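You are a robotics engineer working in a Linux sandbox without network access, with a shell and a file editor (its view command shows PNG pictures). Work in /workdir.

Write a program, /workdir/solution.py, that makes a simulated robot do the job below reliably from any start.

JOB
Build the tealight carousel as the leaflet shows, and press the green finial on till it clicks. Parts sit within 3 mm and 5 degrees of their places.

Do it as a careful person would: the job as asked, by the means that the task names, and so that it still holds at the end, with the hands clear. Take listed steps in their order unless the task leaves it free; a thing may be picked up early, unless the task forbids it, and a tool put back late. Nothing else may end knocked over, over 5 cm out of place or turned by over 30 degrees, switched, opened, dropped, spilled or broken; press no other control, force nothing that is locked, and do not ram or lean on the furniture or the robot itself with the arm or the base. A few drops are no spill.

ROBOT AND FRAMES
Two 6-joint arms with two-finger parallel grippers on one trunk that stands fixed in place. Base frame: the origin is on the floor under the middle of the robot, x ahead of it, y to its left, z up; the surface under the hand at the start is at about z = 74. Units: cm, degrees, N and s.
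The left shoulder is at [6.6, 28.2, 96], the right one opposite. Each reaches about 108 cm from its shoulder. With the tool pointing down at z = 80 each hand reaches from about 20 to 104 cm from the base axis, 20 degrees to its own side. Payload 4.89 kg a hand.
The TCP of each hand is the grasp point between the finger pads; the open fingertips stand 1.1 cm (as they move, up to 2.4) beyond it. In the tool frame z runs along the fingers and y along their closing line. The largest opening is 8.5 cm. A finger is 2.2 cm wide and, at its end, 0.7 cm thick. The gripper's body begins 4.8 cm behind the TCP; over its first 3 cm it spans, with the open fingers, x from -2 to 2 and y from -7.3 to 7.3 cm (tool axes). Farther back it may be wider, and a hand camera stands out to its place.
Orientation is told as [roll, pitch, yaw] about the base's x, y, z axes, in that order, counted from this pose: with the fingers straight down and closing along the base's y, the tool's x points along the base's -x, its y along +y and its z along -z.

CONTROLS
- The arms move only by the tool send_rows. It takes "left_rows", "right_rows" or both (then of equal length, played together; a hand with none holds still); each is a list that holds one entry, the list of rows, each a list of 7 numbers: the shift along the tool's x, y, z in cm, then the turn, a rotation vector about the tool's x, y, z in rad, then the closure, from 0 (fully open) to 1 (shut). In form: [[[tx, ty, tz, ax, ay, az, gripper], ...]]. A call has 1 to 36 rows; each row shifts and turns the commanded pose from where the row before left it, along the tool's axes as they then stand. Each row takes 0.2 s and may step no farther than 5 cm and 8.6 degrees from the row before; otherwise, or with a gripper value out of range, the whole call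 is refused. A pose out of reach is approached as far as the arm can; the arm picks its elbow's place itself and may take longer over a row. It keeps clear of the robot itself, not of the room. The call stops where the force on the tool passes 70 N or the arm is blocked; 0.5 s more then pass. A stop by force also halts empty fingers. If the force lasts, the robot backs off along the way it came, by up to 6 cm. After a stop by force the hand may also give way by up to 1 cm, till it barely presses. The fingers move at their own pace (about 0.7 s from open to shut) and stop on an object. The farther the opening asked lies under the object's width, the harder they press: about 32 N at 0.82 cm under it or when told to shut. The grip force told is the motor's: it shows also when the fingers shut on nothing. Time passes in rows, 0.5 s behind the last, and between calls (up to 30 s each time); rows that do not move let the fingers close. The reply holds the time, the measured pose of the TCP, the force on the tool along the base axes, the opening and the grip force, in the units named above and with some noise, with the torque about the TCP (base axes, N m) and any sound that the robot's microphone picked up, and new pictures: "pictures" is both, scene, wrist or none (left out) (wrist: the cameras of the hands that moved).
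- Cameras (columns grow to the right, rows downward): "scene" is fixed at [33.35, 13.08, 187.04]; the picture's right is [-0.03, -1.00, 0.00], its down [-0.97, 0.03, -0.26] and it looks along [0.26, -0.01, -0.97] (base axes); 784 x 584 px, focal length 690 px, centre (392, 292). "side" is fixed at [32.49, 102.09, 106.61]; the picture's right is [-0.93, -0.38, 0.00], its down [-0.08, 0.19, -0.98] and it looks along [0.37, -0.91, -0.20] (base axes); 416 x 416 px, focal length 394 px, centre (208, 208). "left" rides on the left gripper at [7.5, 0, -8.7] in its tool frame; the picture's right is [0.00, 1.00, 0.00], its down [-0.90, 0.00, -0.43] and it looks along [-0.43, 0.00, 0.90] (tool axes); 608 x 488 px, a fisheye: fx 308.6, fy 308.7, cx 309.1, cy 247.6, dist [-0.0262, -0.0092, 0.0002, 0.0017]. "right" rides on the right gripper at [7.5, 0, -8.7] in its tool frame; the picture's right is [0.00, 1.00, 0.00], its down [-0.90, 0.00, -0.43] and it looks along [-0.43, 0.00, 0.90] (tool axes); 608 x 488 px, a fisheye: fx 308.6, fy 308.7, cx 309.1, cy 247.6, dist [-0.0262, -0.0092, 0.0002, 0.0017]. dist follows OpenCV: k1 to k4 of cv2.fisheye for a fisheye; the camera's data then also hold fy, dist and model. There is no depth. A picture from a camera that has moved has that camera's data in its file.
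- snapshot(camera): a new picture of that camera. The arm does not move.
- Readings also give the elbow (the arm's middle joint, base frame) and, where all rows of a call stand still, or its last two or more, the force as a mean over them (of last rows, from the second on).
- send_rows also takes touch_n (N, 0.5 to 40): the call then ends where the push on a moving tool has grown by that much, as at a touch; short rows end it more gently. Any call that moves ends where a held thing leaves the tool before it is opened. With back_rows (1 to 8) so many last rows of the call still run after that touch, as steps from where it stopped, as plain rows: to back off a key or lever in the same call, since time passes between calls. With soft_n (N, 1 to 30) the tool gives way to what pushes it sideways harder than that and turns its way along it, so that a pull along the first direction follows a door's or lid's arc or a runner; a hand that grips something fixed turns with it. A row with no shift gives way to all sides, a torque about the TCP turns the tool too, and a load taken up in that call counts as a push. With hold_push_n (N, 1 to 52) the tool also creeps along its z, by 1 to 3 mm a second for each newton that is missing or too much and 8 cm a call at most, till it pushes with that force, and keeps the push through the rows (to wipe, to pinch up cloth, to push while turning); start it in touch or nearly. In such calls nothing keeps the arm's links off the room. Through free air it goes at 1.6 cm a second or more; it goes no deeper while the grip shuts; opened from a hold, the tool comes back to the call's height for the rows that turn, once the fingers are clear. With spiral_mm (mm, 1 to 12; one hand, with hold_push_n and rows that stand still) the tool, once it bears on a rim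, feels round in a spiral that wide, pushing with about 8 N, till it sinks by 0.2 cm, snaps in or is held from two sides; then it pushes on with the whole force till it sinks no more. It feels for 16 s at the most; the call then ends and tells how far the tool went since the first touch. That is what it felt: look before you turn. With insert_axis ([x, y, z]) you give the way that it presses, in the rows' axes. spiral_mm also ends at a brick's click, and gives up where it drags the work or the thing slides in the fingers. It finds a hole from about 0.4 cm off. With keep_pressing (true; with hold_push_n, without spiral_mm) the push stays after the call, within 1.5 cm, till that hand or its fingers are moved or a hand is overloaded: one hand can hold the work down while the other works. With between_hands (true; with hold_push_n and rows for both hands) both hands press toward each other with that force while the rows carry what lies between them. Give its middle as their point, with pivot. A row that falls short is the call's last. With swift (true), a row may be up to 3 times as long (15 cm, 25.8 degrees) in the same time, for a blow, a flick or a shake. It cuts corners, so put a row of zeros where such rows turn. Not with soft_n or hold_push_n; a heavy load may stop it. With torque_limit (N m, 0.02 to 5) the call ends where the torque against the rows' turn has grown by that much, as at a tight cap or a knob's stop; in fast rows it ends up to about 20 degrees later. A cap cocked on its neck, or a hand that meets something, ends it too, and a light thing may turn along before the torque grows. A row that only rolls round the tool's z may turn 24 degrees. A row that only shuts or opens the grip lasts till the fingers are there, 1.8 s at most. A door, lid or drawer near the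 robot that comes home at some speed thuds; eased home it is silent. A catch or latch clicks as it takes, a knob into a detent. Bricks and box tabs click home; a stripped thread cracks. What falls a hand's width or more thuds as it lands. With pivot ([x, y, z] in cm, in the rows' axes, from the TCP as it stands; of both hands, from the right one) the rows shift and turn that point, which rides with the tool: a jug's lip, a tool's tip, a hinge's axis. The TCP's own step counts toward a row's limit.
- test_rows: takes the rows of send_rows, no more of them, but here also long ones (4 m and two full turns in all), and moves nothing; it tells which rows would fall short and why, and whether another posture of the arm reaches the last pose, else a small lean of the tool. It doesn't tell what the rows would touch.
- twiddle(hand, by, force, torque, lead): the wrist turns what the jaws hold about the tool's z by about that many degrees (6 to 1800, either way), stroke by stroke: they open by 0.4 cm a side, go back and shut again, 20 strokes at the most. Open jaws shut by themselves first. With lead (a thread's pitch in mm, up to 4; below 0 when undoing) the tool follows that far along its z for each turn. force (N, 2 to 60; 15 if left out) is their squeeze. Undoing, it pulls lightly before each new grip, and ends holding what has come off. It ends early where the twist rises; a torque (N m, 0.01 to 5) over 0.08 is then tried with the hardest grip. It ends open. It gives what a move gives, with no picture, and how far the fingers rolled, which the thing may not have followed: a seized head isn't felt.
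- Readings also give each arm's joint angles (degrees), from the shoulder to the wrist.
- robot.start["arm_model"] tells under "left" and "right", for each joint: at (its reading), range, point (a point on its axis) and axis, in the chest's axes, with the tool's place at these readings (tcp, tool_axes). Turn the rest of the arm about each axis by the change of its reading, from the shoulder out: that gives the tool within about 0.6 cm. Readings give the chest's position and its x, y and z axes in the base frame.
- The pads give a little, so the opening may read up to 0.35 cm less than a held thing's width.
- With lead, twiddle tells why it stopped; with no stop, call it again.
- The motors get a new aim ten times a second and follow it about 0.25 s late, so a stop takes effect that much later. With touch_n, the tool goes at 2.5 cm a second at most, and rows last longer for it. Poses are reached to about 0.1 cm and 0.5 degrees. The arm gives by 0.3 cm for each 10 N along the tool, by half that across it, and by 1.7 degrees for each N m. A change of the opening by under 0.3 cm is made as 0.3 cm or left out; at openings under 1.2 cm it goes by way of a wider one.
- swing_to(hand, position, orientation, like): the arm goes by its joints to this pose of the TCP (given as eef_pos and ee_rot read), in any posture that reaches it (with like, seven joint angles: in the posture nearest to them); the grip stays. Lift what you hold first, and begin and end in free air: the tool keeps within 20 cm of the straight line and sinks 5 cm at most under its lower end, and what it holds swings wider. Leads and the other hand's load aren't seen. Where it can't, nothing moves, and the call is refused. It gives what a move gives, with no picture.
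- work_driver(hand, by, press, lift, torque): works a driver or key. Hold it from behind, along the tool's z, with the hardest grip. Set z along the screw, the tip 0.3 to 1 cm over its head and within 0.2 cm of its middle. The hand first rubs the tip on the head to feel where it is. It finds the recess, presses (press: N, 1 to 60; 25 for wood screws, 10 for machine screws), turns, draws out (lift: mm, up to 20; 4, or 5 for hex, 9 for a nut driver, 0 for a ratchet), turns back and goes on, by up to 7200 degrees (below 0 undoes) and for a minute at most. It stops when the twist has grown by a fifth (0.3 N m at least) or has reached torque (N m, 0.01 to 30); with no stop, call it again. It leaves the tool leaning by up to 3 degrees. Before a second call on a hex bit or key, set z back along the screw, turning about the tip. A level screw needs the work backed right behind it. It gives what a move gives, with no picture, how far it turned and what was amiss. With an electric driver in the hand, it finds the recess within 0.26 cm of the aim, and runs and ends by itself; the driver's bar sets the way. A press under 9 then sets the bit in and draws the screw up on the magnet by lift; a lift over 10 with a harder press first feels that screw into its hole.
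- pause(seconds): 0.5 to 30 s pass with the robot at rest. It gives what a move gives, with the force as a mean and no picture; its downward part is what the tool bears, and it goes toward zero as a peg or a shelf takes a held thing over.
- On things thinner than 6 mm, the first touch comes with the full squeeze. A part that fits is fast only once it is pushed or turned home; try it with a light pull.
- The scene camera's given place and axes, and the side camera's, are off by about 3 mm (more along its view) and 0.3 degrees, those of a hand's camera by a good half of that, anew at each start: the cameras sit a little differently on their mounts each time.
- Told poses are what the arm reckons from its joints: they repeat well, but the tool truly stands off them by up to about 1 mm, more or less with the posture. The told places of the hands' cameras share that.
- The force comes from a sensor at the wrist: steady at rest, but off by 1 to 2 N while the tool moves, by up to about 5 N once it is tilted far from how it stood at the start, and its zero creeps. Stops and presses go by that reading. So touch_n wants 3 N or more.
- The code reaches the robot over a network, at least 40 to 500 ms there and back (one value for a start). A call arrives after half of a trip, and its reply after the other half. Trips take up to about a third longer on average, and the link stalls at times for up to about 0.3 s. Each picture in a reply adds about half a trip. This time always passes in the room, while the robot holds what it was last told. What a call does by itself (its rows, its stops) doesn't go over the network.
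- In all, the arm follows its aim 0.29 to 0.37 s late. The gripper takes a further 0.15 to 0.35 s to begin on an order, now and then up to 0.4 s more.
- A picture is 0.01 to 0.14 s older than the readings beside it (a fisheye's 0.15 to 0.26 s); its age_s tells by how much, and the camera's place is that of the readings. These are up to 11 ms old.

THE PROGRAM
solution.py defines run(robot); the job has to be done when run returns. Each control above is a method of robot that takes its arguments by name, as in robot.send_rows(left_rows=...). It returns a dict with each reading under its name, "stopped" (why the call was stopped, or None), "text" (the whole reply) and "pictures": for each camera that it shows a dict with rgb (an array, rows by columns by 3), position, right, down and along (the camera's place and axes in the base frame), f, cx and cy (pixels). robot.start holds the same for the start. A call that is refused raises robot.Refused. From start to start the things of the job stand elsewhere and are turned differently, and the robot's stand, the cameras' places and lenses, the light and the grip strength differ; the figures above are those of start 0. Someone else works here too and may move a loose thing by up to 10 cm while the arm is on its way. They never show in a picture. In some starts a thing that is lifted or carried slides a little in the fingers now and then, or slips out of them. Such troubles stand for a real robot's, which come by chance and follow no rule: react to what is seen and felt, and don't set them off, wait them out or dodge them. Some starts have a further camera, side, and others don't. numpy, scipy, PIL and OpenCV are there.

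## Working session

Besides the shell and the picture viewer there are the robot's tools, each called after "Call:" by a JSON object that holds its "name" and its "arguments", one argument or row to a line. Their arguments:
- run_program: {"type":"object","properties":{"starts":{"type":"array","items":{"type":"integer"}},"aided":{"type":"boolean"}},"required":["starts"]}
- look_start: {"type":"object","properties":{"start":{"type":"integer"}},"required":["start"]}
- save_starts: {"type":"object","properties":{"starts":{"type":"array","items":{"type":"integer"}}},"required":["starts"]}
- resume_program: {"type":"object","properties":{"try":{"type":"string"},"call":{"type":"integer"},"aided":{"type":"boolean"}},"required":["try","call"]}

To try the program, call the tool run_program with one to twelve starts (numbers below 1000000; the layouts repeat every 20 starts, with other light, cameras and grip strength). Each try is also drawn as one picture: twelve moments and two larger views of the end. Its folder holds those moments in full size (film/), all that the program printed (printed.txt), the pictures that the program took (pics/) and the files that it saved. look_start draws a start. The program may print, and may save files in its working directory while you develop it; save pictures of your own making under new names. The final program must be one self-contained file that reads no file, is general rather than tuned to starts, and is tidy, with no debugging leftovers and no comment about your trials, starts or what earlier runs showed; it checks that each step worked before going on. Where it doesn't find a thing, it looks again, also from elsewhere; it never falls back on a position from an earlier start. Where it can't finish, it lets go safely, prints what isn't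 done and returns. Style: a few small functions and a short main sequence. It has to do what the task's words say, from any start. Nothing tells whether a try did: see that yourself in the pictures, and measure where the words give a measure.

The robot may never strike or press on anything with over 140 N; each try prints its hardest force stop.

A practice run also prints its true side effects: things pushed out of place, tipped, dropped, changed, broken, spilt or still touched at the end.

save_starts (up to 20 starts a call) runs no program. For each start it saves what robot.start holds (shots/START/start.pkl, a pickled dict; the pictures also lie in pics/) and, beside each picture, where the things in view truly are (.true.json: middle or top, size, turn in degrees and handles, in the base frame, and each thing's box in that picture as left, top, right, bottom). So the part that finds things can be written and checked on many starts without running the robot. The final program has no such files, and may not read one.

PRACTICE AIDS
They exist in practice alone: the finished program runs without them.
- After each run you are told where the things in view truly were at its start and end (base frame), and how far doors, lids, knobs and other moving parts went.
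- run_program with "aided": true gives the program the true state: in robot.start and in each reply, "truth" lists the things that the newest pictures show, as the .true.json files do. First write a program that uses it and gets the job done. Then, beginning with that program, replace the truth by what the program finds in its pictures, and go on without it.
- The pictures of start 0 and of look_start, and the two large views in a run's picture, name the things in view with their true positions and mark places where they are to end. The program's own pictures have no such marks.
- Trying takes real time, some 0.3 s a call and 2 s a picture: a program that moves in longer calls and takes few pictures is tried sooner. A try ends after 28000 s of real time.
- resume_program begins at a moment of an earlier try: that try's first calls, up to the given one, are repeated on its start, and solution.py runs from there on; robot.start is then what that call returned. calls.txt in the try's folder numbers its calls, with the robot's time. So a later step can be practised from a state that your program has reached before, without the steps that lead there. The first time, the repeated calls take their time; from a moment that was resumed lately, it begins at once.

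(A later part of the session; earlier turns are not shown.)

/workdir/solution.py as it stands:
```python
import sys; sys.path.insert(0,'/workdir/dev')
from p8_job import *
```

```bash
cd /workdir; ls; ls dev; wc -l dev/p*.py; cat dev/build.py; cat dev/ed.py
```

```text
dev
pics
runs
shots
solution.py
start0
v
__pycache__
base.py
build.py
dbg.py
drop.py
drops.txt
e1.py
e2.py
e3.py
e4.py
e5.py
e6.py
e7.py
ed.py
final.py
fitdev.py
fix0.pkl
good_015.py
ld.py
lg.sh
ov.py
p1_geometry.py
p2_robot.py
p3_parts.py
p4_vision.py
p5_find.py
p6_hand.py
p7_plan.py
p8_job.py
st.py
t1.py
t10.py
t11.py
t12.py
t13.py
t14.py
t15.py
t16.py
t17.py
t18.py
t19.py
t2.py
t20.py
t21.py
t22.py
t23.py
t24.py
t25.py
t26.py
t27.py
t28.py
t29.py
t3.py
t30.py
t31.py
t32.py
t33.py
t34.py
t35.py
t36.py
t4.py
t5.py
t6.py
t7.py
t8.py
t9.py
tb.py
tp.py
tv.py
vw.py
  172 dev/p1_geometry.py
   95 dev/p2_robot.py
  161 dev/p3_parts.py
  204 dev/p4_vision.py
  198 dev/p5_find.py
  184 dev/p6_hand.py
  302 dev/p7_plan.py
  456 dev/p8_job.py
 1772 total
"""joins the pieces into one self-contained file; with 'dev' writes the importing stub instead"""
import re,sys,glob,ast
if 'dev' in sys.argv:
    open('/workdir/solution.py','w').write("import sys; sys.path.insert(0,'/workdir/dev')\nfrom p8_job import *\n"); sys.exit()
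out=[]
for f in sorted(glob.glob('/workdir/dev/p[1-9]_*.py')):
    lines=[l for l in open(f).read().split('\n') if not re.match(r'from (p\d_\w+|dbg) import',l) and not re.match(r'\s*log\(',l) and '# DEBUG' not in l]
    out.append('\n'.join(lines).strip('\n'))
text='\n\n\n'.join(out)+'\n'
ast.parse(text); open('/workdir/dev/final.py','w').write(text)
if 'final' in sys.argv: open('/workdir/solution.py','w').write(text)
print(len(text.split('\n')),'lines; longest',max(map(len,text.split('\n'))))
def sub(f,a,b,n=1):
    t=open(f).read(); assert t.count(a)>=1,(f,a); open(f,'w').write(t.replace(a,b) if n==0 else t.replace(a,b,n))
def cut(f,a,b,new):
    t=open(f).read(); i=t.index(a); j=t.index(b,i+1) if b else len(t); open(f,'w').write(t[:i]+new+t[j:])
```

```bash
cd /workdir/dev; cat p1_geometry.py p2_robot.py p3_parts.py
```

```text
"""Builds the tealight carousel: tealights, mast, spindle, hub, vanes and finial, in that order.

The fixed camera finds the parts and the hand cameras measure them. A part that lies on its side is
passed from one hand to the other, so that it can be put in from above. Units: cm, degrees and N.
"""
import functools
import itertools
from collections import Counter, namedtuple

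import cv2
import numpy as np
from scipy.spatial import ConvexHull, cKDTree
from scipy.spatial.transform import Rotation

X, Y, Z = np.eye(3)
TABLE = 74.0


# ---------------------------------------------------------------- poses (4 x 4 matrices)

def pose(position=(0, 0, 0), axes=np.eye(3)):
    T = np.eye(4)
    T[:3, 3], T[:3, :3] = position, axes
    return T


def shift(x=0.0, y=0.0, z=0.0):
    return pose((x, y, z))


def twist(step):
    """The pose of a six-vector: a shift, then a rotation vector in rad."""
    return pose(step[:3], cv2.Rodrigues(np.array(step[3:6], float))[0])


def untwist(T):
    return np.r_[T[:3, 3], Rotation.from_matrix(T[:3, :3]).as_rotvec()]


def turn(axis, degrees):
    return twist(np.r_[0, 0, 0, np.radians(degrees) * np.asarray(axis)])


def inv(T):
    return np.linalg.inv(T)


def apply(T, points):
    """The points moved by a pose, or by each pose of a stack."""
    moved = np.asarray(points, float) @ np.swapaxes(T[..., :3, :3], -1, -2)
    return moved + (T[:3, 3] if T.ndim == 2 else T[:, None, :3, 3])


def norm(v):
    return np.linalg.norm(v, axis=-1)


def dot(a, b):
    return np.sum(a * b, -1)


def unit(v):
    return v / (norm(v)[..., None] + 1e-12)


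def angle(a, b):
    return np.degrees(np.arccos(np.clip(dot(unit(a), unit(b)), -1, 1)))


def heading(T):
    return np.degrees(np.arctan2(T[1, 0], T[0, 0]))


def near(A, B, distance, degrees):
    way = untwist(inv(A) @ B)
    return norm(way[:3]) < distance and np.degrees(norm(way[3:])) < degrees


def wrap(degrees, period=360.0):
    return (degrees + period / 2) % period - period / 2


def aligning(a, b):
    """The least turn that takes direction a to direction b."""
    axis = np.cross(a, b)
    return turn(unit(axis) if norm(axis) > 1e-9 else X, angle(a, b))


def between(start, end, step):
    """Poses along the straight way from start (left out) to end."""
    way = untwist(inv(start) @ end)
    count = int(max(norm(way[:3]), np.degrees(norm(way[3:])) / 4) / step) + 1
    return [start @ twist(way * k / count) for k in range(1, count + 1)]


# ---------------------------------------------------------------- shapes

def box(x, y, z):
    return np.array(list(itertools.product(x, y, z)), float)


def circle(radius, z, sides=40):
    a = np.linspace(0, 2 * np.pi, sides, endpoint=False)
    return np.c_[radius * np.cos(a), radius * np.sin(a), np.full(sides, z)]


def lathe(*profile, sides=40):
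    return np.vstack([circle(radius, z, sides) for radius, z in profile])


def square(half, z):
    return circle(half * np.sqrt(2), z, 8)[1::2]


def edge_samples(a, b, normal_1, normal_2, pitch):
    """Rows of point, tangent and the two faces' normals, along the edge from a to b."""
    count = max(1, round(norm(b - a) / pitch))
    points = a + np.outer((np.arange(count) + 0.5) / count, b - a)
    return np.hstack([points, np.tile(np.r_[unit(b - a), normal_1, normal_2], (count, 1))])


class Shape:
    """Convex solids, with the rims of holes as level outlines that run anticlockwise seen from outside."""

    def __init__(self, solids, rims=(), pitch=0.15):
        self.solids, self.rims, self.pitch = [np.asarray(solid, float) for solid in solids], rims, pitch
        self.hulls = [ConvexHull(solid) for solid in self.solids]
        self.planes = [np.unique(hull.equations.round(5), axis=0) for hull in self.hulls]
        self.corners = np.vstack(self.solids)
        self.middle = (self.corners.min(0) + self.corners.max(0)) / 2
        self.radius = norm(self.corners - self.middle).max()

    def edges(self):
        rows = []
        for hull in self.hulls:
            for face, others in enumerate(hull.neighbors):
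                for corner, other in enumerate(others):
                    normals = hull.equations[[face, other], :3]
                    if face < other and normals[0] @ normals[1] < 0.99999:
                        ends = hull.points[np.delete(hull.simplices[face], corner)]
                        rows.append(edge_samples(*ends, *normals, self.pitch))
        for rim in self.rims:
            out = unit(np.cross(rim[1] - rim[0], rim[2] - rim[1]))
            for a, b in zip(rim, np.roll(rim, -1, 0)):
                rows.append(edge_samples(a, b, out, np.cross(out, unit(b - a)), self.pitch))
        return np.vstack(rows).reshape(-1, 4, 3)

    @functools.cache
    def surface(self, pitch):
        """Points all over the surface, about pitch apart."""
        cloud = [self.corners]
        for solid, planes in zip(self.solids, self.planes):
            ticks = [np.linspace(a, b, int((b - a) / pitch) + 2) for a, b in zip(solid.min(0), solid.max(0))]
            points = np.stack(np.meshgrid(*ticks), -1).reshape(-1, 3)
            for _ in range(3):
                height = points @ planes[:, :3].T + planes[:, 3]
                near = np.abs(height.max(1)) < pitch / 2
                points = (points - height.max(1)[:, None] * planes[height.argmax(1), :3])[near]
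            cloud.append(points)
        return np.vstack(cloud)

    def hides(self, points, eye, grow=-0.02):
        """Which of the points lie in or behind this shape as seen from eye, all in its own frame."""
        hidden = np.zeros(len(points), bool)
        for planes in self.planes:
            height = points @ planes[:, :3].T + planes[:, 3] - grow
            slope = (eye - points) @ planes[:, :3].T + 1e-12
            crossing = -height / slope
            enter = np.where(slope < 0, crossing, 0).max(1)
            hidden |= np.maximum(enter, 0) < np.where(slope > 0, crossing, 1).min(1)
        return hidden
from p1_geometry import *


# ---------------------------------------------------------------- the robot's build

SIDES = {"left": 1, "right": -1}
DOWN = pose(axes=np.diag([-1.0, 1.0, -1.0]))
CAMERA = shift(7.5, 0, -8.7) @ turn(Y, -25.47) @ turn(Z, 90)
LIMITS = np.array([(-170, 170), (-54, 112), (14, 160), (-66, 273), (18, 162), (-175, 175)])
UPPER_ARM, FOREARM, OFFSET, WRIST, TOOL = 42.5, 39.2, 13.35, 10.0, 24.2
OPEN = 8.53


def fingertip(gap):
    """How far the fingertips stand beyond the TCP."""
    return np.sqrt(5.7 ** 2 - (gap / 2 - 0.6) ** 2) - 3.29


def pads(gap, tip):
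    outline = [(1.07, tip - 3.72), (1.07, tip - 0.4), (0.95, tip - 0.12), (0.67, tip)]
    return [[(a * x, b * (gap / 2 + y), z) for x, z in outline for y in (0, 0.67) for a in (1, -1)] for b in (1, -1)]


@functools.cache
def gripper(gap):
    """The shapes of the fingers, of the body and of the camera, in the tool's frame."""
    h, tip = gap / 2, fingertip(gap)
    backs = [box((-1.07, 1.07), (s * (h + 0.6), s * (h + 1.35)), (tip - 3.8, tip - 0.6)) for s in (1, -1)]
    linkage = [(h + 0.05, tip - 3.75), (h + 1.4, tip - 3.6), (h + 2.9, tip - 4.4), (6.2 + h / 4, -6.3 - 0.65 * h),
               (4, -9.5), (0.6 + h / 10, -6)]
    body = [[(x, s * y, z) for y, z in linkage for x in (-1.95, 1.95)] for s in (1, -1)]
    body += [box((-2, 2), (-4.2, 4.2), (-7.8, -4.8)), lathe((4, -14.2), (4, -7.8), sides=12),
             box((-5.2, -2.8), (-2, 2), (-12, -8.2))]
    return Shape(pads(gap, tip) + backs), Shape(body), Shape([box((3.5, 9.8), (-1.6, 1.6), (-12.5, -8.1))])


@functools.cache
def open_pads():
    """The edges of the open finger pads that show clearly in the hand's own camera."""
    shape, eye = Shape(pads(8.51, 1.065), pitch=0.05), CAMERA[:3, 3]
    points, _, first, second = shape.edges.transpose(1, 0, 2)
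    contour = (dot(eye - points, first) > 0) != (dot(eye - points, second) > 0)
    shape.edges = shape.edges[contour & ((points[:, 2] > 0.06) | (points[:, 0] < -1) & (points[:, 2] > -2.1))]
    return shape


def arm_frame(side, q1):
    """The shoulder's centre, and the level directions along and across the arm's plane."""
    a = np.radians(-side * q1)
    along, across = np.c_[np.cos(a), np.sin(a), 0 * a], np.c_[-np.sin(a), np.cos(a), 0 * a]
    return np.array([6.0, 42.0 * side, 96.0]), along, across


def joints_for(side, tools):
    """The six joint angles for each tool pose, elbow up; NaN where it is out of reach."""
    tools = np.reshape(tools, (-1, 4, 4))
    axis, tool_x = tools[:, :3, 2], tools[:, :3, 0]
    wrist = tools[:, :3, 3] - TOOL * axis - arm_frame(side, 0.0)[0]
    with np.errstate(invalid="ignore"):
        q1 = -np.degrees(side * np.arctan2(wrist[:, 1], wrist[:, 0]) + np.arcsin(OFFSET / norm(wrist[:, :2])))
        _, along, across = arm_frame(side, q1)
        link = unit(np.cross(axis, across))
        reach, height = dot(wrist - WRIST * link, along), (wrist - WRIST * link)[:, 2]
        q3 = np.arccos((reach ** 2 + height ** 2 - UPPER_ARM ** 2 - FOREARM ** 2) / (2 * UPPER_ARM * FOREARM))
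        q2 = np.arctan2(reach, height) - np.arctan2(FOREARM * np.sin(q3), UPPER_ARM + FOREARM * np.cos(q3))
        q4 = q2 + q3 - np.arctan2(-link[:, 2], dot(link, along))
        q5 = np.arccos(-side * dot(axis, across))
        q6 = -side * np.arctan2(dot(np.cross(tool_x, link), axis), -dot(link, tool_x))
    joints = np.c_[q1, np.degrees(np.c_[q2, q3, q4, q5, q6])]
    joints[~np.all((joints > LIMITS[:, 0] + 4) & (joints < LIMITS[:, 1] - 4), 1)] = np.nan
    return joints


def arm_at(side, joints):
    """For each row of joint angles: the tool's pose, and the centres of balls that fill the arm."""
    joints = np.reshape(joints, (-1, 6))
    shoulder, along, across = arm_frame(side, joints[:, 0])
    q2, q3, q4, q5, q6 = np.radians(joints[:, 1:].T[..., None])
    inward = -side * across
    elbow = shoulder + UPPER_ARM * (along * np.sin(q2) + Z * np.cos(q2))
    forearm = elbow + FOREARM * (along * np.sin(q2 + q3) + Z * np.cos(q2 + q3))
    link = along * np.cos(q2 + q3 - q4) - Z * np.sin(q2 + q3 - q4)
    wrist = forearm + OFFSET * inward + WRIST * link
    axis = inward * np.cos(q5) + np.cross(across, link) * np.sin(q5)
    tool_x = -link * np.cos(q6) + side * np.cross(axis, link) * np.sin(q6)
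    tools = np.tile(np.eye(4), (len(joints), 1, 1))
    tools[:, :3] = np.stack([tool_x, np.cross(axis, tool_x), axis, wrist + TOOL * axis], -1)
    limbs = [(shoulder + 13.8 * inward, elbow + 13.8 * inward, 8), (elbow + 15 * inward, elbow - inward, 4),
             (elbow, forearm, 9), (forearm - 2 * inward, forearm + OFFSET * inward, 4),
             (wrist - 12.5 * link, wrist, 4), (wrist - 2.5 * axis, wrist + 8 * axis, 4)]
    balls = [a + (b - a) * share for a, b, count in limbs for share in np.linspace(0, 1, count)]
    return tools, np.stack(balls, 1)


BALL_RADII = np.repeat((7.0, 5.5, 4.8), (12, 9, 12))
from p2_robot import *


# ---------------------------------------------------------------- the parts and how to hold them

# The tool's pose on the part, the part's width there, a cost, whether the part can be put in so, and how much wider
# the fingers stand on their way to it.
Grip = namedtuple("Grip", "tool width cost final spare", defaults=[1.4])
TILTS = (0, 10, -10, 20, -20, 30, -30, 45, -45)


def pinch(centre, across, toward, width):
    """The tool's pose that puts the middle of the pads' ends at centre, with the fingers pointing toward."""
    return pose(centre - toward * (fingertip(width) - 1.07), np.c_[np.cross(across, toward), across, toward])


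def from_above(width, x, floor, flips=(1,), backs=(0,), tilts=TILTS):
    """Grips that a part can be put in with: the pads stay above floor, whatever their tilt."""
    grips = []
    for tilt, flip, back in itertools.product(tilts, flips, backs):
        sin, cos = np.sin(np.radians(tilt)), np.cos(np.radians(tilt))
        centre = np.array([x + back * np.sign(tilt), 0, floor + 0.4 + 0.675 * (abs(sin) + cos)])
        cost = (tilt / 35) ** 2 + back + (tilt < 0) * 0.1 + (flip < 0)
        if back == 0 or abs(tilt) > 25:
            grips.append(Grip(pinch(centre, flip * Y, -sin * X - cos * Z, width), width, cost, True))
    return grips


def fan(width, centre, across, side, tilts, back, cost=0.0):
    """Grips to pick a part up with and pass it on: from one side, tilted about the closing line."""
    return [Grip(pinch(centre + back * side, flip * across, -apply(turn(across, tilt), side), width), width, cost, False)
            for tilt in tilts for flip in (1, -1)]


def round_grips(width, floor, waist, waist_width, backs=(0, 0.7)):
    passing = [fan(waist_width, waist * Z, Y, X, range(-30, 91, 15), back, back) for back in backs]
    return from_above(width, 0, floor, backs=backs) + sum(passing, [])


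def overturn(height):
    return shift(z=height) @ turn(X, 180)


def disc_grips(width, height, floor):
    """Grips on a short, wide part: from its top, from its bottom, from the side and by its faces."""
    upended = [grip._replace(tool=overturn(height) @ grip.tool, final=False) for grip in from_above(width, 0, 0.5)]
    return round_grips(width, floor, height / 2, width, (0,)) + upended + spare_grips(width, height, ())


def spare_grips(width, length, heights):
    """Grips for a round part that lies close beside something: from end to end, and across it at these heights."""
    ends = [fan(length, length / 2 * Z + aside * Y, Z, X, [0], 0.4, 1) for aside in (0, 0.5, -0.5)]
    return sum(ends + [fan(width, height * Z, Y, X, range(-45, 46, 15), back, 1.5)
                       for height in heights for back in (0.4, 0.7)], [])


def vane_grips():
    grips = from_above(0.78, 1.6, 0.3, flips=(1, -1), tilts=TILTS[:7])
    width, normal = BLADE[:3, 1], BLADE[:3, 2]
    for side in (1, -1):
        for x, back, cost in ((7.5, 1.4, 0.0), (6.7, 1.3, 0.2), (8.8, 1.4, 0.3)):
            grips += fan(0.2, x * X + 0.6 * Z, side * normal, side * width, range(-60, 31, 15), back, cost)
        for back in (0.6, 0.85, 1.1):
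            grips += fan(0.8, -1.6 * Z, side * X, side * Y, range(-90, 31, 15), back, 2 * back)
            grips += fan(1.2, 2.1 * X + 0.6 * Z, Z, side * Y, range(-30, 31, 15), back, 2 * back)
    awkward = [fan(3.8, apply(BLADE, 8.4 * X), width, side * normal, range(-45, 46, 15), 0.6, 4) for side in (1, -1)]
    awkward += [fan(0.8, -1.5 * Z, across, -Z, range(-75, 76, 15), 0.6, 4) for across in (X, Y)]
    return grips + [grip._replace(tool=grip.tool @ turn(X, lean)) for grip in sum(awkward, []) for lean in (0, 15, -15)]


class Kind:
    """A sort of thing: its shape, the marks on it that show its colour, and the ways it rests and is held.

    A rest is the direction that is up, with the height of the lowest point if that is off the table.
    """

    def __init__(self, name, colour, shape, rests=(Z,), grips=(), marks=None, yaws=range(0, 360, 10), turned=False):
        self.name, self.colour, self.shape, self.marks = name, colour, shape, marks or shape
        self.grips, self.turned = grips, turned
        self.spins = np.array([turn(Z, yaw) for yaw in range(0, 360 if turned else 1, 15)])
        self.rests = []
        for rest in rests:
            T = aligning(unit(np.array(rest[:3], float)), Z)
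            T = shift(*-apply(T, self.marks.middle)[:2], sum(rest[3:]) - apply(T, shape.corners)[:, 2].min()) @ T
            self.rests += [turn(Z, yaw) @ T for yaw in ([0] if turned and abs(T[2, 2]) > 0.99 else yaws)]


def leaflet_drawings():
    """The larger coloured drawings on the slanted card: middle and half axes, across it and up it."""
    ovals = [(16.5, 18.9, 3.6, 2.3), (8.3, 18.3, 3.6, 2.3), (0.2, 17.6, 3.6, 2.3), (-7.9, 17.1, 3.6, 2.3),
             (-16, 20.2, 2, 1.9), (-18.5, 26, 1.2, 1.1), (13.9, 25.6, 1.2, 0.8), (16.3, 3, 3, 1.9),
             (8.3, 3, 2.2, 1.8), (-1.9, 4, 4.2, 2.5), (-14, 6.6, 4.9, 4.8)]
    return Shape([apply(turn(Y, -60), lathe((1, 0), (1, 0.05), sides=20) * (b, a, 1) + (v, y, 0))
                  for y, v, a, b in ovals], pitch=0.6)


BLADE = shift(z=0.6) @ turn(X, 30)
RINGS = [turn(Z, 45 + 90 * k) @ shift(6.6, 0, 1.8) for k in range(4)]
HOLES = [turn(Z, 60 * k) @ shift(1.825, 0, 2.6) for k in range(6)]

RIMS = Shape([apply(ring, lathe((2.28, 0), (2.28, 0.5))) for ring in RINGS])
BASE = Kind("base", "brown", Shape([lathe((9.8, 0), (9.8, 1.5), (9.5, 1.8), sides=64), lathe((1.9, 1.8), (1.9, 4)), *RIMS.solids],
                                   [circle(1.2, 4)] + [apply(ring, circle(2.07, 0.5)) for ring in RINGS], pitch=0.3), turned=True)
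TEALIGHT = Kind("tealight", "white", Shape([lathe((1.9, 0), (1.9, 1.7))]), (Z, X, (*-Z, 0.45)), disc_grips(3.8, 1.7, 0.8),
                Shape([lathe((1.9, 1.6), (1.9, 1.7))]), turned=True)
MAST = Kind("mast", "green", Shape([lathe((1.1, 0), (1.1, 11.5))], [circle(0.48, 11.5)]), (Z, (*Z, 0.6), X),
            round_grips(2.2, 8.3, 1.6, 2.2), turned=True)
SPINDLE = Kind("spindle", "brass", Shape([lathe((0.38, 0), (0.38, 1.8), sides=24), lathe((0.9, 1.8), (0.9, 3.2)),
                                          lathe((0.385, 3.2), (0.385, 6.8), (0.26, 7), sides=24)]),
               (Z, X, (1, 0, -0.14)), round_grips(1.8, 2.0, 0.2, 0.76) + spare_grips(0.77, 7.0, (5, 6.3)), turned=True)
HUB = Kind("hub", "red", Shape([lathe((2.9, 0), (2.9, 2.6))],
                               [circle(0.41, 2.6, 16)] + [apply(hole, square(0.41, 0)) for hole in HOLES]),
           (Z, X, -Z), disc_grips(5.8, 2.6, 0.9), turned=True)
VANE = Kind("vane", "wood", Shape(
    [box((-0.4, 3.6), (-0.39, 0.39), (0, 1.2)), np.vstack([square(0.4, 0), square(0.4, -1.74), square(0.24, -2)]),
     apply(BLADE, np.vstack([box([x], (-y, y), (-0.1, 0.1)) for x, y in ((3.3, 0.9), (8.5, 1.9), (9.6, 1.2))]))]),
    ((0.144, 1, 0), (0.144, -1, 0), (0, 0.75, -0.67), (0, 0.22, -1), (-0.2, -0.6, 0.77), (*Z, 0.8)), vane_grips())
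FINIAL = Kind("finial", "green", Shape([lathe((0.89, 0), (0.89, 2.67), (0.62, 3.15), (0.39, 3.31), (0.1, 3.4))],
                                       [circle(0.45, 0, 20)[::-1]]),
              (X, Z), round_grips(1.78, 1.4, -0.1, 1.78) + spare_grips(1.78, 3.4, (1.3, 2.2)), turned=True)
HOLDER = Kind("holder", "grey", Shape([box((-14, 14), (-2.4, 2.4), (0, 2.8))], pitch=0.4), yaws=range(0, 180, 5))
BLOCK = Kind("block", "wood", Shape([box((-5.5, 5.5), (-2.5, 2.5), (0, 2.6))], pitch=0.3), yaws=range(0, 180, 10))
LEAFLET = Kind("leaflet", "brown", Shape([np.vstack([box((0, 19), (-21, 21), [0]), box([15.3], (-21, 21), [26.5])])]),
               marks=leaflet_drawings(), yaws=range(-45, 46, 3))

# The wall with its sill, from the wall's foot; the robot's trunk; the table's right end, where other work lies.
WALL = Shape([box((0, 1), (-90, 90), (TABLE, 135)), box((-5.6, 0), (-90, 90), (90.8, 92.8))])
KEEP_OFF = Shape([box((10, 19), (-55, 55), (TABLE, 83)), box((20, 76), (-80, -48), (TABLE, 81)),
                  box((76, 100), (-80, -58), (TABLE, 96))])

SYMMETRY = {BASE: 90, HUB: 60}
STOCK = {BASE: 1, LEAFLET: 1, BLOCK: 1, HOLDER: 1, MAST: 1, HUB: 1, FINIAL: 1, TEALIGHT: 4, VANE: 6, SPINDLE: 1}

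# The steps in their order: what a part is put onto, its places there, how far it goes in, and how far short of
# that it may be let go.
Step = namedtuple("Step", "host seats depth slack")
STEPS = {TEALIGHT: Step(BASE, RINGS, 0.5, 0.25), MAST: Step(BASE, [shift(z=1.8)], 2.2, 0.8),
         SPINDLE: Step(MAST, [shift(z=9.7)], 1.8, 0.8), HUB: Step(SPINDLE, [shift(z=3.2)], 3.8, 1.3),
         VANE: Step(HUB, HOLES, 2.0, 0.8), FINIAL: Step(HUB, [shift(z=2.85)], 1.0, 0.4)}


class Thing:
    """One thing in the room. host is the thing that it has been built onto."""

    def __init__(self, kind, T):
        self.kind, self.pose, self.host, self.tries = kind, T, None, 0

    @property
    def figure(self):
        return self.kind.shape, self.pose

    @property
    def middle(self):
        return apply(self.pose, self.kind.shape.middle)

    def contains(self, points):
        local = apply(inv(self.pose), points)
        return np.any([(local @ planes[:, :3].T + planes[:, 3]).max(1) < -0.3 for planes in self.kind.shape.planes], 0)

    def stands_on(self, other):
        return self is other or self.host is not None and self.host.stands_on(other)
```

```bash
cd /workdir/dev; cat p4_vision.py
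```

```text
from p3_parts import *


# ---------------------------------------------------------------- pictures

HUES = {"wood": (24, 46, 0.2), "brown": (-12, 46, 0.17), "red": (-20, 12, 0.16), "green": (64, 170, 0.14),
        "brass": (34, 62, 0.25), "teal": (160, 198, 0.4)}
Fit = namedtuple("Fit", "score pose")


def best(fits):
    return max(fits, key=lambda fit: fit.score)


class View:
    """A picture, its camera's pose, and the shapes of the robot that may screen off a part of it."""

    def __init__(self, picture, camera, screens, hand=None):
        self.lens, self.camera, self.screens, self.hand = picture, camera, screens, hand
        self.image = cv2.GaussianBlur(picture["rgb"].astype(np.float32), (0, 0), 0.6)

    @property
    def eye(self):
        return self.camera[:3, 3]

    def spread(self, off_axis):
        """How far from the picture's centre, in focal lengths, a ray at this angle lands."""
        if "dist" not in self.lens:
            return np.tan(np.minimum(off_axis, 1.4))
        return off_axis * np.polyval([*self.lens["dist"][::-1], 1], off_axis ** 2)

    def project(self, points):
        local = apply(inv(self.camera), points)
        spread = self.spread(np.arctan2(norm(local[..., :2]), local[..., 2]))
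        focal = (self.lens["f"], self.lens.get("fy", self.lens["f"]))
        return unit(local[..., :2]) * spread[..., None] * focal + (self.lens["cx"], self.lens["cy"])

    def pixels(self, points):
        """The rows and the columns of the pixels nearest to the points."""
        return np.clip(self.project(points).round().astype(int)[:, ::-1], 0, np.array(self.image.shape[:2]) - 1).T

    def hit(self, pixel, point):
        """Where the ray through a pixel comes down to the height of a point."""
        offset, angles = (pixel - np.array([self.lens["cx"], self.lens["cy"]])) / self.lens["f"], np.linspace(0, 1.4, 200)
        off_axis = np.interp(norm(offset), self.spread(angles), angles)
        ray = self.camera[:3, :3] @ np.r_[unit(offset) * np.sin(off_axis), np.cos(off_axis)]
        return self.eye + ray * (point[2] - self.eye[2]) / ray[2]

    def scale(self, point):
        return self.lens["f"] / norm(point - self.eye)

    def contour(self, solid):
        """The pixels round a convex solid, whose straight edges a fisheye bends."""
        rays = apply(aligning(solid.mean(0) - self.eye, Z), solid - self.eye)
        flat = (rays[:, :2] / np.maximum(rays[:, 2:], 0.1)).astype(np.float32)
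        rim = solid[cv2.convexHull(flat, returnPoints=False)[:, 0]]
        return self.project(np.linspace(rim, np.roll(rim, -1, 0), 8, endpoint=False, axis=1).reshape(-1, 3))

    def draw(self, figures, grow=0):
        """A mask of the posed shapes."""
        mask = np.zeros(self.image.shape[:2], np.uint8)
        for shape, T in figures:
            if angle(apply(T, shape.middle) - self.eye, self.camera[:3, 2]) < 100:
                for solid in shape.solids:
                    cv2.fillPoly(mask, [np.clip(self.contour(apply(T, solid)), -3000, 3000).round().astype(np.int32)], 1)
        return cv2.dilate(mask, np.ones((2 * grow + 1,) * 2, np.uint8)) > 0

    def stamp(self, shape, T, zoom, half):
        """A small mask of one posed shape, centred on its middle."""
        mask, centre = np.zeros((2 * half + 1,) * 2, np.uint8), self.project(apply(T, shape.middle))
        pixels = np.round(16 * ((self.project(apply(T, shape.corners)) - centre) * zoom + half)).astype(np.int32)
        for solid in np.split(pixels, np.cumsum([len(solid) for solid in shape.solids[:-1]], dtype=int)):
            cv2.fillConvexPoly(mask, cv2.convexHull(solid), 1, shift=4)
        return mask

    def colours(self):
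        """Masks of the colours, taking the table for white."""
        brightness = self.image.max(2)
        plain = (self.image.min(2) > 0.72 * brightness) & (brightness >= np.percentile(brightness, 60))
        white = np.median(self.image[plain], 0) if plain.any() else np.full(3, 180, np.float32)
        hue, saturation, value = cv2.split(cv2.cvtColor(self.image / white, cv2.COLOR_RGB2HSV))
        masks = {name: ((hue - low) % 360 < high - low) & (saturation > least) & (value > 0.14)
                 for name, (low, high, least) in HUES.items()}
        red = self.image[..., 0]
        around = cv2.resize(cv2.medianBlur(red[::8, ::8].astype(np.uint8), 31), red.shape[::-1])
        around = np.maximum(around, 0.9 * white[0])
        masks["white"] = (red - around > 0.45 * (255 - around)) & ((saturation < 0.22) | (self.image.min(2) > 228))
        gleams = (value > 1.1) & cv2.dilate(masks["brass"].astype(np.uint8), np.ones((7, 7), np.uint8)).astype(bool)
        masks["brass"] |= gleams & masks["white"]
        masks["grey"] = (value < 0.85) & (saturation < 0.25) & (saturation > 0.02) & (np.abs(hue - 230) < 50)
        return masks

    def screened(self):
        return self.draw(self.screens, 2)

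    def evidence(self, kind, others):
        """1 where the picture has the kind's colour, -1 where it has not, and between where that tells little."""
        alike = [thing.figure for thing in others if thing.kind.colour == kind.colour or thing.kind is LEAFLET
                 or kind is SPINDLE and thing.kind.colour in ("wood", "white")]
        alike += [(RIMS, thing.pose) for thing in others if kind is SPINDLE and thing.kind is BASE]
        coloured = self.colours[kind.colour] & ~self.draw(alike, 2)
        doubtful = self.screened | self.draw([thing.figure for thing in others], 2)
        return np.where(coloured, 1, np.where(doubtful, -0.4, -1)).astype(np.float32)

    def shown(self, shape, T, points, others):
        """The indices of those points of a posed shape that the picture shows."""
        pixels = self.project(apply(T, points))
        inside = np.all((pixels > 8) & (pixels < np.array(self.image.shape[1::-1]) - 8), 1)
        if "dist" in self.lens:
            inside &= norm(pixels - (self.lens["cx"], self.lens["cy"])) < 295
        shown = np.flatnonzero(inside & ~shape.hides(points, apply(inv(T), self.eye)))
        screens = self.screens + [thing.figure for thing in others]
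        if screens:
            sight = unit(apply(T, shape.middle) - self.eye)
            aside = norm(np.cross([apply(place, screen.middle) - self.eye for screen, place in screens], sight))
            for (screen, place), distance in zip(screens, aside):
                if distance < screen.radius + 1.5 * shape.radius:
                    back = inv(place)
                    shown = shown[~screen.hides(apply(back @ T, points[shown]), apply(back, self.eye), 0.08)]
        return shown

    def outline(self, shape, T, others):
        """The points on the edges that show, in the shape's frame, with their pixels and normals in the picture."""
        points, _, first, second = shape.edges.transpose(1, 0, 2)
        sight = apply(inv(T), self.eye) - points
        one, two = dot(sight, first) > 0, dot(sight, second) > 0
        edges = shape.edges[(one != two) | one & two & (dot(first, second) < 0.8)]
        edges = edges[self.shown(shape, T, edges[:, 0], others)]
        pixels = self.project(apply(T, edges[:, 0]))
        along = unit(self.project(apply(T, edges[:, 0] + 0.02 * edges[:, 1])) - pixels)
        return edges[:, 0], pixels, along[:, ::-1] * (-1, 1)

    def tint(self, kind, T, others):
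        """For evenly spread pixels at which a thing should show, whether they have its colour."""
        pitch, points = kind.marks.radius / 16, kind.marks.surface(kind.marks.radius / 16)
        pixels = self.pixels(apply(T, points[self.shown(kind.marks, T, points, others)]))
        spread = np.unique(pixels // (pitch * self.scale(T[:3, 3])), axis=1, return_index=True)[1]
        return self.colours[kind.colour][tuple(pixels[:, spread])]

    def edge_offsets(self, pixels, normals, reach):
        """How far along each normal the likeliest edge lies, in pixels; NaN where there is none."""
        if not len(pixels):
            return np.zeros(0)
        steps, profile = np.arange(-reach - 1, reach + 1.01, 0.5), 0
        for aside in (-1.5, 0, 1.5):
            grid = (pixels + aside * normals[:, ::-1] * (1, -1))[:, None] + steps[:, None] * normals[:, None]
            profile = profile + cv2.remap(self.image, grid.astype(np.float32), None, cv2.INTER_LINEAR) / 3
        slope, steps = norm(profile[:, 2:] - profile[:, :-2]), steps[2:-2]
        before, here, after = slope[:, :-2], slope[:, 1:-1], slope[:, 2:]
        merit = ((here >= before) & (here >= after) & (here > 6)) * np.sqrt(here) * np.exp(-1.4 * (steps / reach) ** 2)
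        offsets = steps + 0.25 * (before - after) / np.minimum(before - 2 * here + after, -1e-6)
        return np.where(merit.max(1) > 0, offsets[np.arange(len(pixels)), merit.argmax(1)], np.nan)


def match(view, evidence, shape, poses, reach=None):
    """How well the shape fits the evidence in each pose. With a reach, each is slid level to its best place."""
    middles = apply(np.array(poses), [shape.middle])[:, 0]
    centre, scale = view.project(middles.mean(0)), view.scale(middles.mean(0))
    zoom = min(1.0, 26 / (shape.radius * scale))
    half = int(1.3 * shape.radius * scale * zoom) + 4
    offsets = np.round((view.project(middles) - centre) * zoom).astype(int)
    slack = int(reach * scale * zoom) if reach else np.abs(offsets).max()
    frame = np.c_[zoom * np.eye(2), half + slack - zoom * centre]
    field = cv2.warpAffine(cv2.GaussianBlur(evidence, (0, 0), 0.4 / zoom), frame, (2 * (half + slack) + 1,) * 2)
    fits = []
    for T, middle, (column, row) in zip(poses, middles, offsets + slack):
        body = view.stamp(shape, T, zoom, half)
        ring = cv2.dilate(body, np.ones((5, 5), np.uint8)) - body
        template = np.float32(0.6 * body / max(body.sum(), 1) - 0.4 * ring / max(ring.sum(), 1))
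        if reach:
            _, score, _, spot = cv2.minMaxLoc(cv2.matchTemplate(field, template, cv2.TM_CCORR))
            fits.append(Fit(score, pose(view.hit(centre + (np.array(spot) - slack) / zoom, middle) - middle) @ T))
        else:
            fits.append(Fit(float(np.sum(field[row:row + len(body), column:column + len(body)] * template)), T))
    return fits


def refine(views, shape, T, frame, doubt, others=(), reaches=(6, 4, 3, 2, 2)):
    """Moves a shape till its edges lie on those of the pictures; the score is the share of them that do.

    doubt tells how far the pose may be off, along and about the axes of frame. In the score, the edges of
    each direction count about alike, however few they are.
    """
    def moved(step):
        return frame @ twist(step) @ inv(frame) @ T

    state, prior = np.zeros(6), np.diag(np.r_[doubt[:3], np.radians(doubt[3:])] ** -2.0)
    for reach in reaches:
        slopes, offsets, directions = [], [], []
        for view in views:
            points, pixels, normals = view.outline(shape, moved(state), others)
            offsets.append(view.edge_offsets(pixels, normals, reach))
            directions += list(4 * len(offsets) + np.round(np.arctan2(*normals.T) / np.pi * 4).astype(int) % 4)
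            slopes.append(np.stack([dot(view.project(apply(moved(state + nudge), points)) - pixels, normals) / 1e-4
                                    for nudge in 1e-4 * np.eye(6)], 1))
        slopes, offsets, step = np.vstack(slopes), np.nan_to_num(np.concatenate(offsets), nan=99), np.zeros(6)
        for _ in range(8):
            weights = (1 + ((offsets - slopes @ step) / max(0.7, reach / 3)) ** 2) ** -2 * 600 / max(len(offsets), 80)
            step = np.linalg.solve(slopes.T * weights @ slopes + prior, slopes.T * weights @ offsets - prior @ state)
        state = state + step
    shares = 1 / (np.bincount(directions + [0])[directions] + 15)
    return Fit(shares[np.abs(offsets - slopes @ step) < 0.9].sum() / max(shares.sum(), 0.8), moved(state))
```

```bash
cd /workdir/dev; cat p5_find.py
```

```text
from p4_vision import *


# ---------------------------------------------------------------- finding things

WORKTOP = Shape([box((26, 103), (-37, 64), (TABLE, TABLE + 1)), box((56, 103), (-52, -37), (TABLE, TABLE + 1))])
FLAT, FREE = (1, 1, 0.04, 0.5, 0.5, 15), (1, 1, 1, 15, 15, 15)


def resting_poses(kind, point, others):
    """The poses in which a thing may rest at a point: on the table, or on the base if that stands there."""
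    apart = min([norm((other.middle - point)[:2]) for other in others if other.kind is BASE and kind in STEPS], default=99)
    floors = [TABLE] * int(apart > 8) + [TABLE + 1.8] * int(apart < 10)
    return [shift(*point[:2], floor) @ rest for floor in floors for rest in kind.rests]


def tumbled_poses(kind, point):
    """Poses with the middle at point, in which a thing may lie or lean on another."""
    leans = [turn(Y, 90 - slope) for slope in range(-90, 91, 15)] if kind.turned else [
        turn(Y, pitch) @ turn(X, roll) for pitch in range(-30, 31, 15) for roll in range(0, 360, 30)]
    return [pose(point) @ turn(Z, yaw) @ lean @ pose(-kind.shape.middle) for lean in leans for yaw in range(0, 360, 12)]


def distinct(kind, fits, count):
    """The best so many fits that differ from each other in their turn or height."""
    def differ(A, B):
        return angle(A[:3, 2 * kind.turned:3].T, B[:3, 2 * kind.turned:3].T).max() > 25 or abs(A[2, 3] - B[2, 3]) > 0.5

    kept = []
    for fit in sorted(fits, key=lambda fit: -fit.score):
        if len(kept) < count and all(differ(fit.pose, other.pose) for other in kept):
            kept.append(fit)
    return kept


def buried(kind, T, others):
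    """The share of a thing that would be in the table or in other things."""
    points = apply(T, kind.shape.surface(kind.shape.radius / 12))
    share = np.mean(points[:, 2] < TABLE - 0.6)
    if T[2, 2] > 0.98:  # An upright thing may stand in a hole, but no hole goes down to the table.
        points = [T[:3, 3] + 0.4 * Z] if T[2, 3] < TABLE + 0.3 else []
    return share + sum(other.contains(points).mean() for other in others
                       if len(points) and norm(other.middle - points[0]) < other.kind.shape.radius + 2 * kind.shape.radius)


def judge(views, kind, T, frame, doubt, others, reaches=(6, 4, 3, 2, 2), colour=0.2):
    """Refines a pose; the score, up to 1, tells how well its edges and its colour agree with the pictures."""
    score, T = refine(views, kind.marks if kind is LEAFLET else kind.shape, T, frame, doubt, others, reaches)
    tints = np.concatenate([view.tint(kind, T, others) for view in views])
    colour *= kind is not TEALIGHT or T[2, 2] > 0.8  # Wax looks white only in the light from above.
    return Fit((1 - colour) * score + colour * tints.sum() / max(len(tints), 20) - 2 * buried(kind, T, others), T)


def triangulate(views, kind, fits):
    """One fit from those that two views have of a thing in the same turn."""
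    rays = [unit(apply(fit.pose, kind.marks.middle) - view.eye) for view, fit in zip(views, fits)]
    lengths = np.linalg.lstsq(np.c_[rays[0], -rays[1]], views[1].eye - views[0].eye)[0]
    one, two = (view.eye + length * ray for view, length, ray in zip(views, lengths, rays))
    T = pose((one + two) / 2 - apply(fits[0].pose, kind.marks.middle)) @ fits[0].pose
    return Fit((fits[0].score + fits[1].score) / 2 - 0.1 * norm(one - two), T)


def identify(views, kind, poses, reach, others):
    """The best of the poses, slid to its place and refined: on the table with one view, anywhere with two."""
    evidence = [view.evidence(kind, others) for view in views]
    matches = [match(view, field, kind.marks, poses, reach) for view, field in zip(views, evidence)]
    if len(views) == 1:
        guesses, doubt = distinct(kind, [Fit(score - buried(kind, T, others), T) for score, T in matches[0]], 3), FLAT
    else:
        guesses, doubt = distinct(kind, [triangulate(views, kind, pair) for pair in zip(*matches)], 10), FREE
    guesses = [T @ turn(Z, yaw) for _, T in guesses for yaw in range(0, SYMMETRY.get(kind, 1) if T[2, 2] > 0.9 else 1, 8)]
    reaches = (6, 4, 3, 2, 2) if "dist" in views[0].lens or kind.shape.radius > 12 else (3, 2, 1.5)
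    fits = [judge(views, kind, T, pose(apply(T, kind.shape.middle)), doubt, others, reaches, 0.5) for T in guesses]
    return best(Fit(0.7 * score + 0.3 * match(views[0], evidence[0], kind.marks, [T])[0].score - 0.08 * (T[2, 2] < -0.5), T)
                for score, T in fits)


def find_by_edges(views, kind, point, others):
    """The resting pose near a point that the edges bear out best, for a thing whose colour does not show."""
    span, fits = np.arange(-1.6, 1.7, 0.16), []
    slides = box(span, span, [0])
    for T in resting_poses(kind, point, others):
        strength = np.zeros(len(slides))
        for view in views:
            points, _, normals = view.outline(kind.shape, T, others)
            if len(points):
                pixels = view.project(apply(T, points) + slides[:, None])
                inner, outer = (cv2.remap(view.image, np.float32(pixels + normals * way), None, cv2.INTER_LINEAR) for way in (1.5, -1.5))
                strength += np.minimum(norm(inner - outer), 20).mean(1)
        fits.append(Fit(strength.max(), pose(slides[strength.argmax()]) @ T))
    return best(judge(views, kind, T, pose(apply(T, kind.shape.middle)), FLAT, others, (3, 2, 2)) for _, T in distinct(kind, fits, 4))


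def find_grip(views, hand, others):
    """Where the held part is. It may have slid along the pads or turned between them, but likelier has not."""
    kind, expected, frame = hand.held.kind, hand.held.pose, hand.tool @ shift(z=fingertip(hand.width) - 1.07)

    def merit(fit):
        return fit.score - 0.06 * norm(untwist(inv(frame) @ fit.pose @ inv(expected) @ frame) * (1, 1, 1, 3, 3, 3))

    steps = np.arange(-1.25, 1.3, 0.25)
    slides = [frame @ shift(x, 0, z) @ turn(Y, tilt) @ inv(frame) @ expected for x, z, tilt in box(steps, steps, range(-36, 37, 6))]
    guesses = sorted(match(views[-1], views[-1].evidence(kind, others), kind.shape, slides), key=merit, reverse=True)
    return max((judge(views, kind, T, frame, (0.2, 0.04, 0.2, 0.4, 3, 0.4), others, (8, 6, 4, 3, 2, 2))
                for T in [expected] + [guess.pose for guess in guesses[:18:3]]), key=merit)


def by_wick(views, kind, T):
    """The pose, turned over if it is a tealight's and the views have the wick on its other end."""
    if kind is not TEALIGHT:
        return T
    facing, averted = sorted((T, T @ overturn(1.7)), key=lambda end: angle(views[-1].eye - end[:3, 3], end[:3, 2]))
    span, contrasts = np.arange(-0.24, 0.25, 0.04), []
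    for view in views:
        if 15 < angle(view.eye - facing[:3, 3], facing[:3, 2]) < 70:
            grey = view.image.mean(2).astype(np.uint8)
            contrast = np.abs(1 - grey / cv2.medianBlur(grey, 9).clip(1))
            contrasts.append(contrast[tuple(view.pixels(apply(facing, box(span, span, [1.8, 2.1]))))].max())
    by_wick.log = np.round(contrasts, 2)  # DEBUG
    return T if not contrasts else facing if max(contrasts) > 0.085 else averted


def find_turn(view, hub, vanes, others):
    """By how much the hub has turned, as the vanes in it show in a view of them all."""
    shape = Shape([apply(inv(hub.pose) @ vane.pose, solid) for vane in vanes for solid in VANE.shape.solids[::2]], pitch=0.3)
    fits = [Fit(score - abs(yaw) / 2000, T) for yaw in range(-180, 180, 4) for score, T in
            [refine([view], shape, hub.pose @ turn(Z, yaw), hub.pose, (0.1, 0.1, 0.1, 0.5, 0.5, 3), others, (6, 4, 2))]]
    return heading(inv(hub.pose) @ best(fits).pose) if best(fits).score > 0.5 else 0.0


def find_wall(view):
    """How far ahead the wall stands, by the edges of its foot and of its sill."""
    places, merit = np.arange(95, 112, 0.25), 0
    for x, z in ((0, TABLE), (-5.7, 90.8), (-5.4, 92.8)):
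        edge, contrasts = box([x], range(-40, 10, 2), [z]), []
        for place in places:
            seen = edge[view.shown(WALL, shift(place), edge, ())] + place * X
            before, behind = (view.image[tuple(view.pixels(seen + step * (X + Z)))].sum(1) for step in (-0.25, 0.25))
            contrasts.append(abs(np.median(before - behind)) if len(seen) > 5 else 0)
        merit = merit + np.sqrt(np.convolve(contrasts, np.hanning(7), "same"))
    return places[merit.argmax()]


def find_cloth(view):
    """Points over the teal cloth, as high as the things that lie on it."""
    spots = box(range(22, 90), range(-60, -20), [TABLE + 1.5])
    teal = cv2.erode((view.colours["teal"] & ~view.screened).astype(np.uint8), np.ones((7, 7), np.uint8))
    spots = spots[np.pad(teal[1:-1, 1:-1], 1)[tuple(view.pixels(spots))] > 0]
    return np.vstack([spots + height * Z for height in (0, 1.5, 3, 4.5)])


def still_there(view, thing, others):
    """Whether the picture bears out where a thing is thought to be, or at least does not deny it."""
    marks = thing.kind.marks
    if match(view, view.evidence(thing.kind, others), marks, [thing.pose], 1.5)[0].score > 0.35:
        return True
    return view.screened[tuple(view.pixels(apply(thing.pose, marks.corners)))].mean() > 0.3


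def likeliest_point(views, kind, others, around):
    """The point, near or below the given one, at which all the views show most of the kind's colour."""
    span = np.arange(-8, 8.1, 0.3)
    points, votes = box(around[0] + span, around[1] + span, np.arange(TABLE + 0.6, max(around[2], TABLE + 4) + 2, 0.3)), 0
    for view in views:
        blurred = cv2.GaussianBlur(view.evidence(kind, others), (0, 0), 0.6 * view.scale(around))
        votes = votes + np.pad(blurred[1:-1, 1:-1], 1, constant_values=-1)[tuple(view.pixels(points))]
    return points[votes.argmax()]


def search(view, kind, count, others):
    """Up to count things of a kind on the worktop, leaving aside what the other things account for."""
    holes = [thing.pose @ shift(x, 0, 0.6) for thing in others if thing.kind is BLOCK and kind is MAST for x in (2.8, -2.8)]
    standing = [judge([view], kind, T, T, (0.4, 0.4, 0.04, 0.5, 0.5, 1), others, (3, 2, 1.5), 0.5) for T in holes * count]
    if standing and best(standing).score > 0.5:
        return [Thing(kind, best(standing).pose)]
    found, known = [], list(others)
    untried = view.draw([(WORKTOP, np.eye(4))]) & ~view.draw([(KEEP_OFF, np.eye(4))]) & ~view.draw(view.screens, 12)
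    evidence = view.evidence(kind, known)
    while sum(fit.score > 0.75 for fit in found) < count:
        _, labels, stats, centres = cv2.connectedComponentsWithStats(((evidence > 0) & untried).astype(np.uint8))
        if len(stats) < 2:
            break
        blob = 1 + stats[1:, cv2.CC_STAT_AREA].argmax()
        seed = view.hit(centres[blob], Z * (TABLE + min(kind.shape.middle[2], 5)))
        if stats[blob, cv2.CC_STAT_AREA] / view.scale(seed) ** 2 < 0.12 * kind.shape.radius ** 1.5:
            break
        reach = stats[blob, 2:4].max() / view.scale(seed) / 2 + kind.shape.radius * (1 if kind is LEAFLET else 0.4)
        for reach in [min(reach, 40)] + [finer for finer in (reach / 5, reach / 25) if finer > 1.5]:
            rough = best(match(view, evidence, kind.marks, resting_poses(kind, seed, known), reach))
            seed = apply(rough.pose, kind.marks.middle)
        fit = identify([view], kind, resting_poses(kind, seed, known), 1.5, known) if rough.score > 0.2 else rough
        fresh = fit.score > 0.45 and view.draw([(kind.shape, fit.pose)])[labels > 0].sum() > 0.1 * stats[blob, cv2.CC_STAT_AREA]
        if fresh:
            found.append(fit)
            known.append(Thing(kind, fit.pose))
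            evidence = view.evidence(kind, known)
        untried &= ~view.draw([(kind.shape, fit.pose)], 2) if fresh else labels != blob
    return [Thing(kind, fit.pose) for fit in sorted(found, key=lambda fit: -fit.score)[:count]]
```

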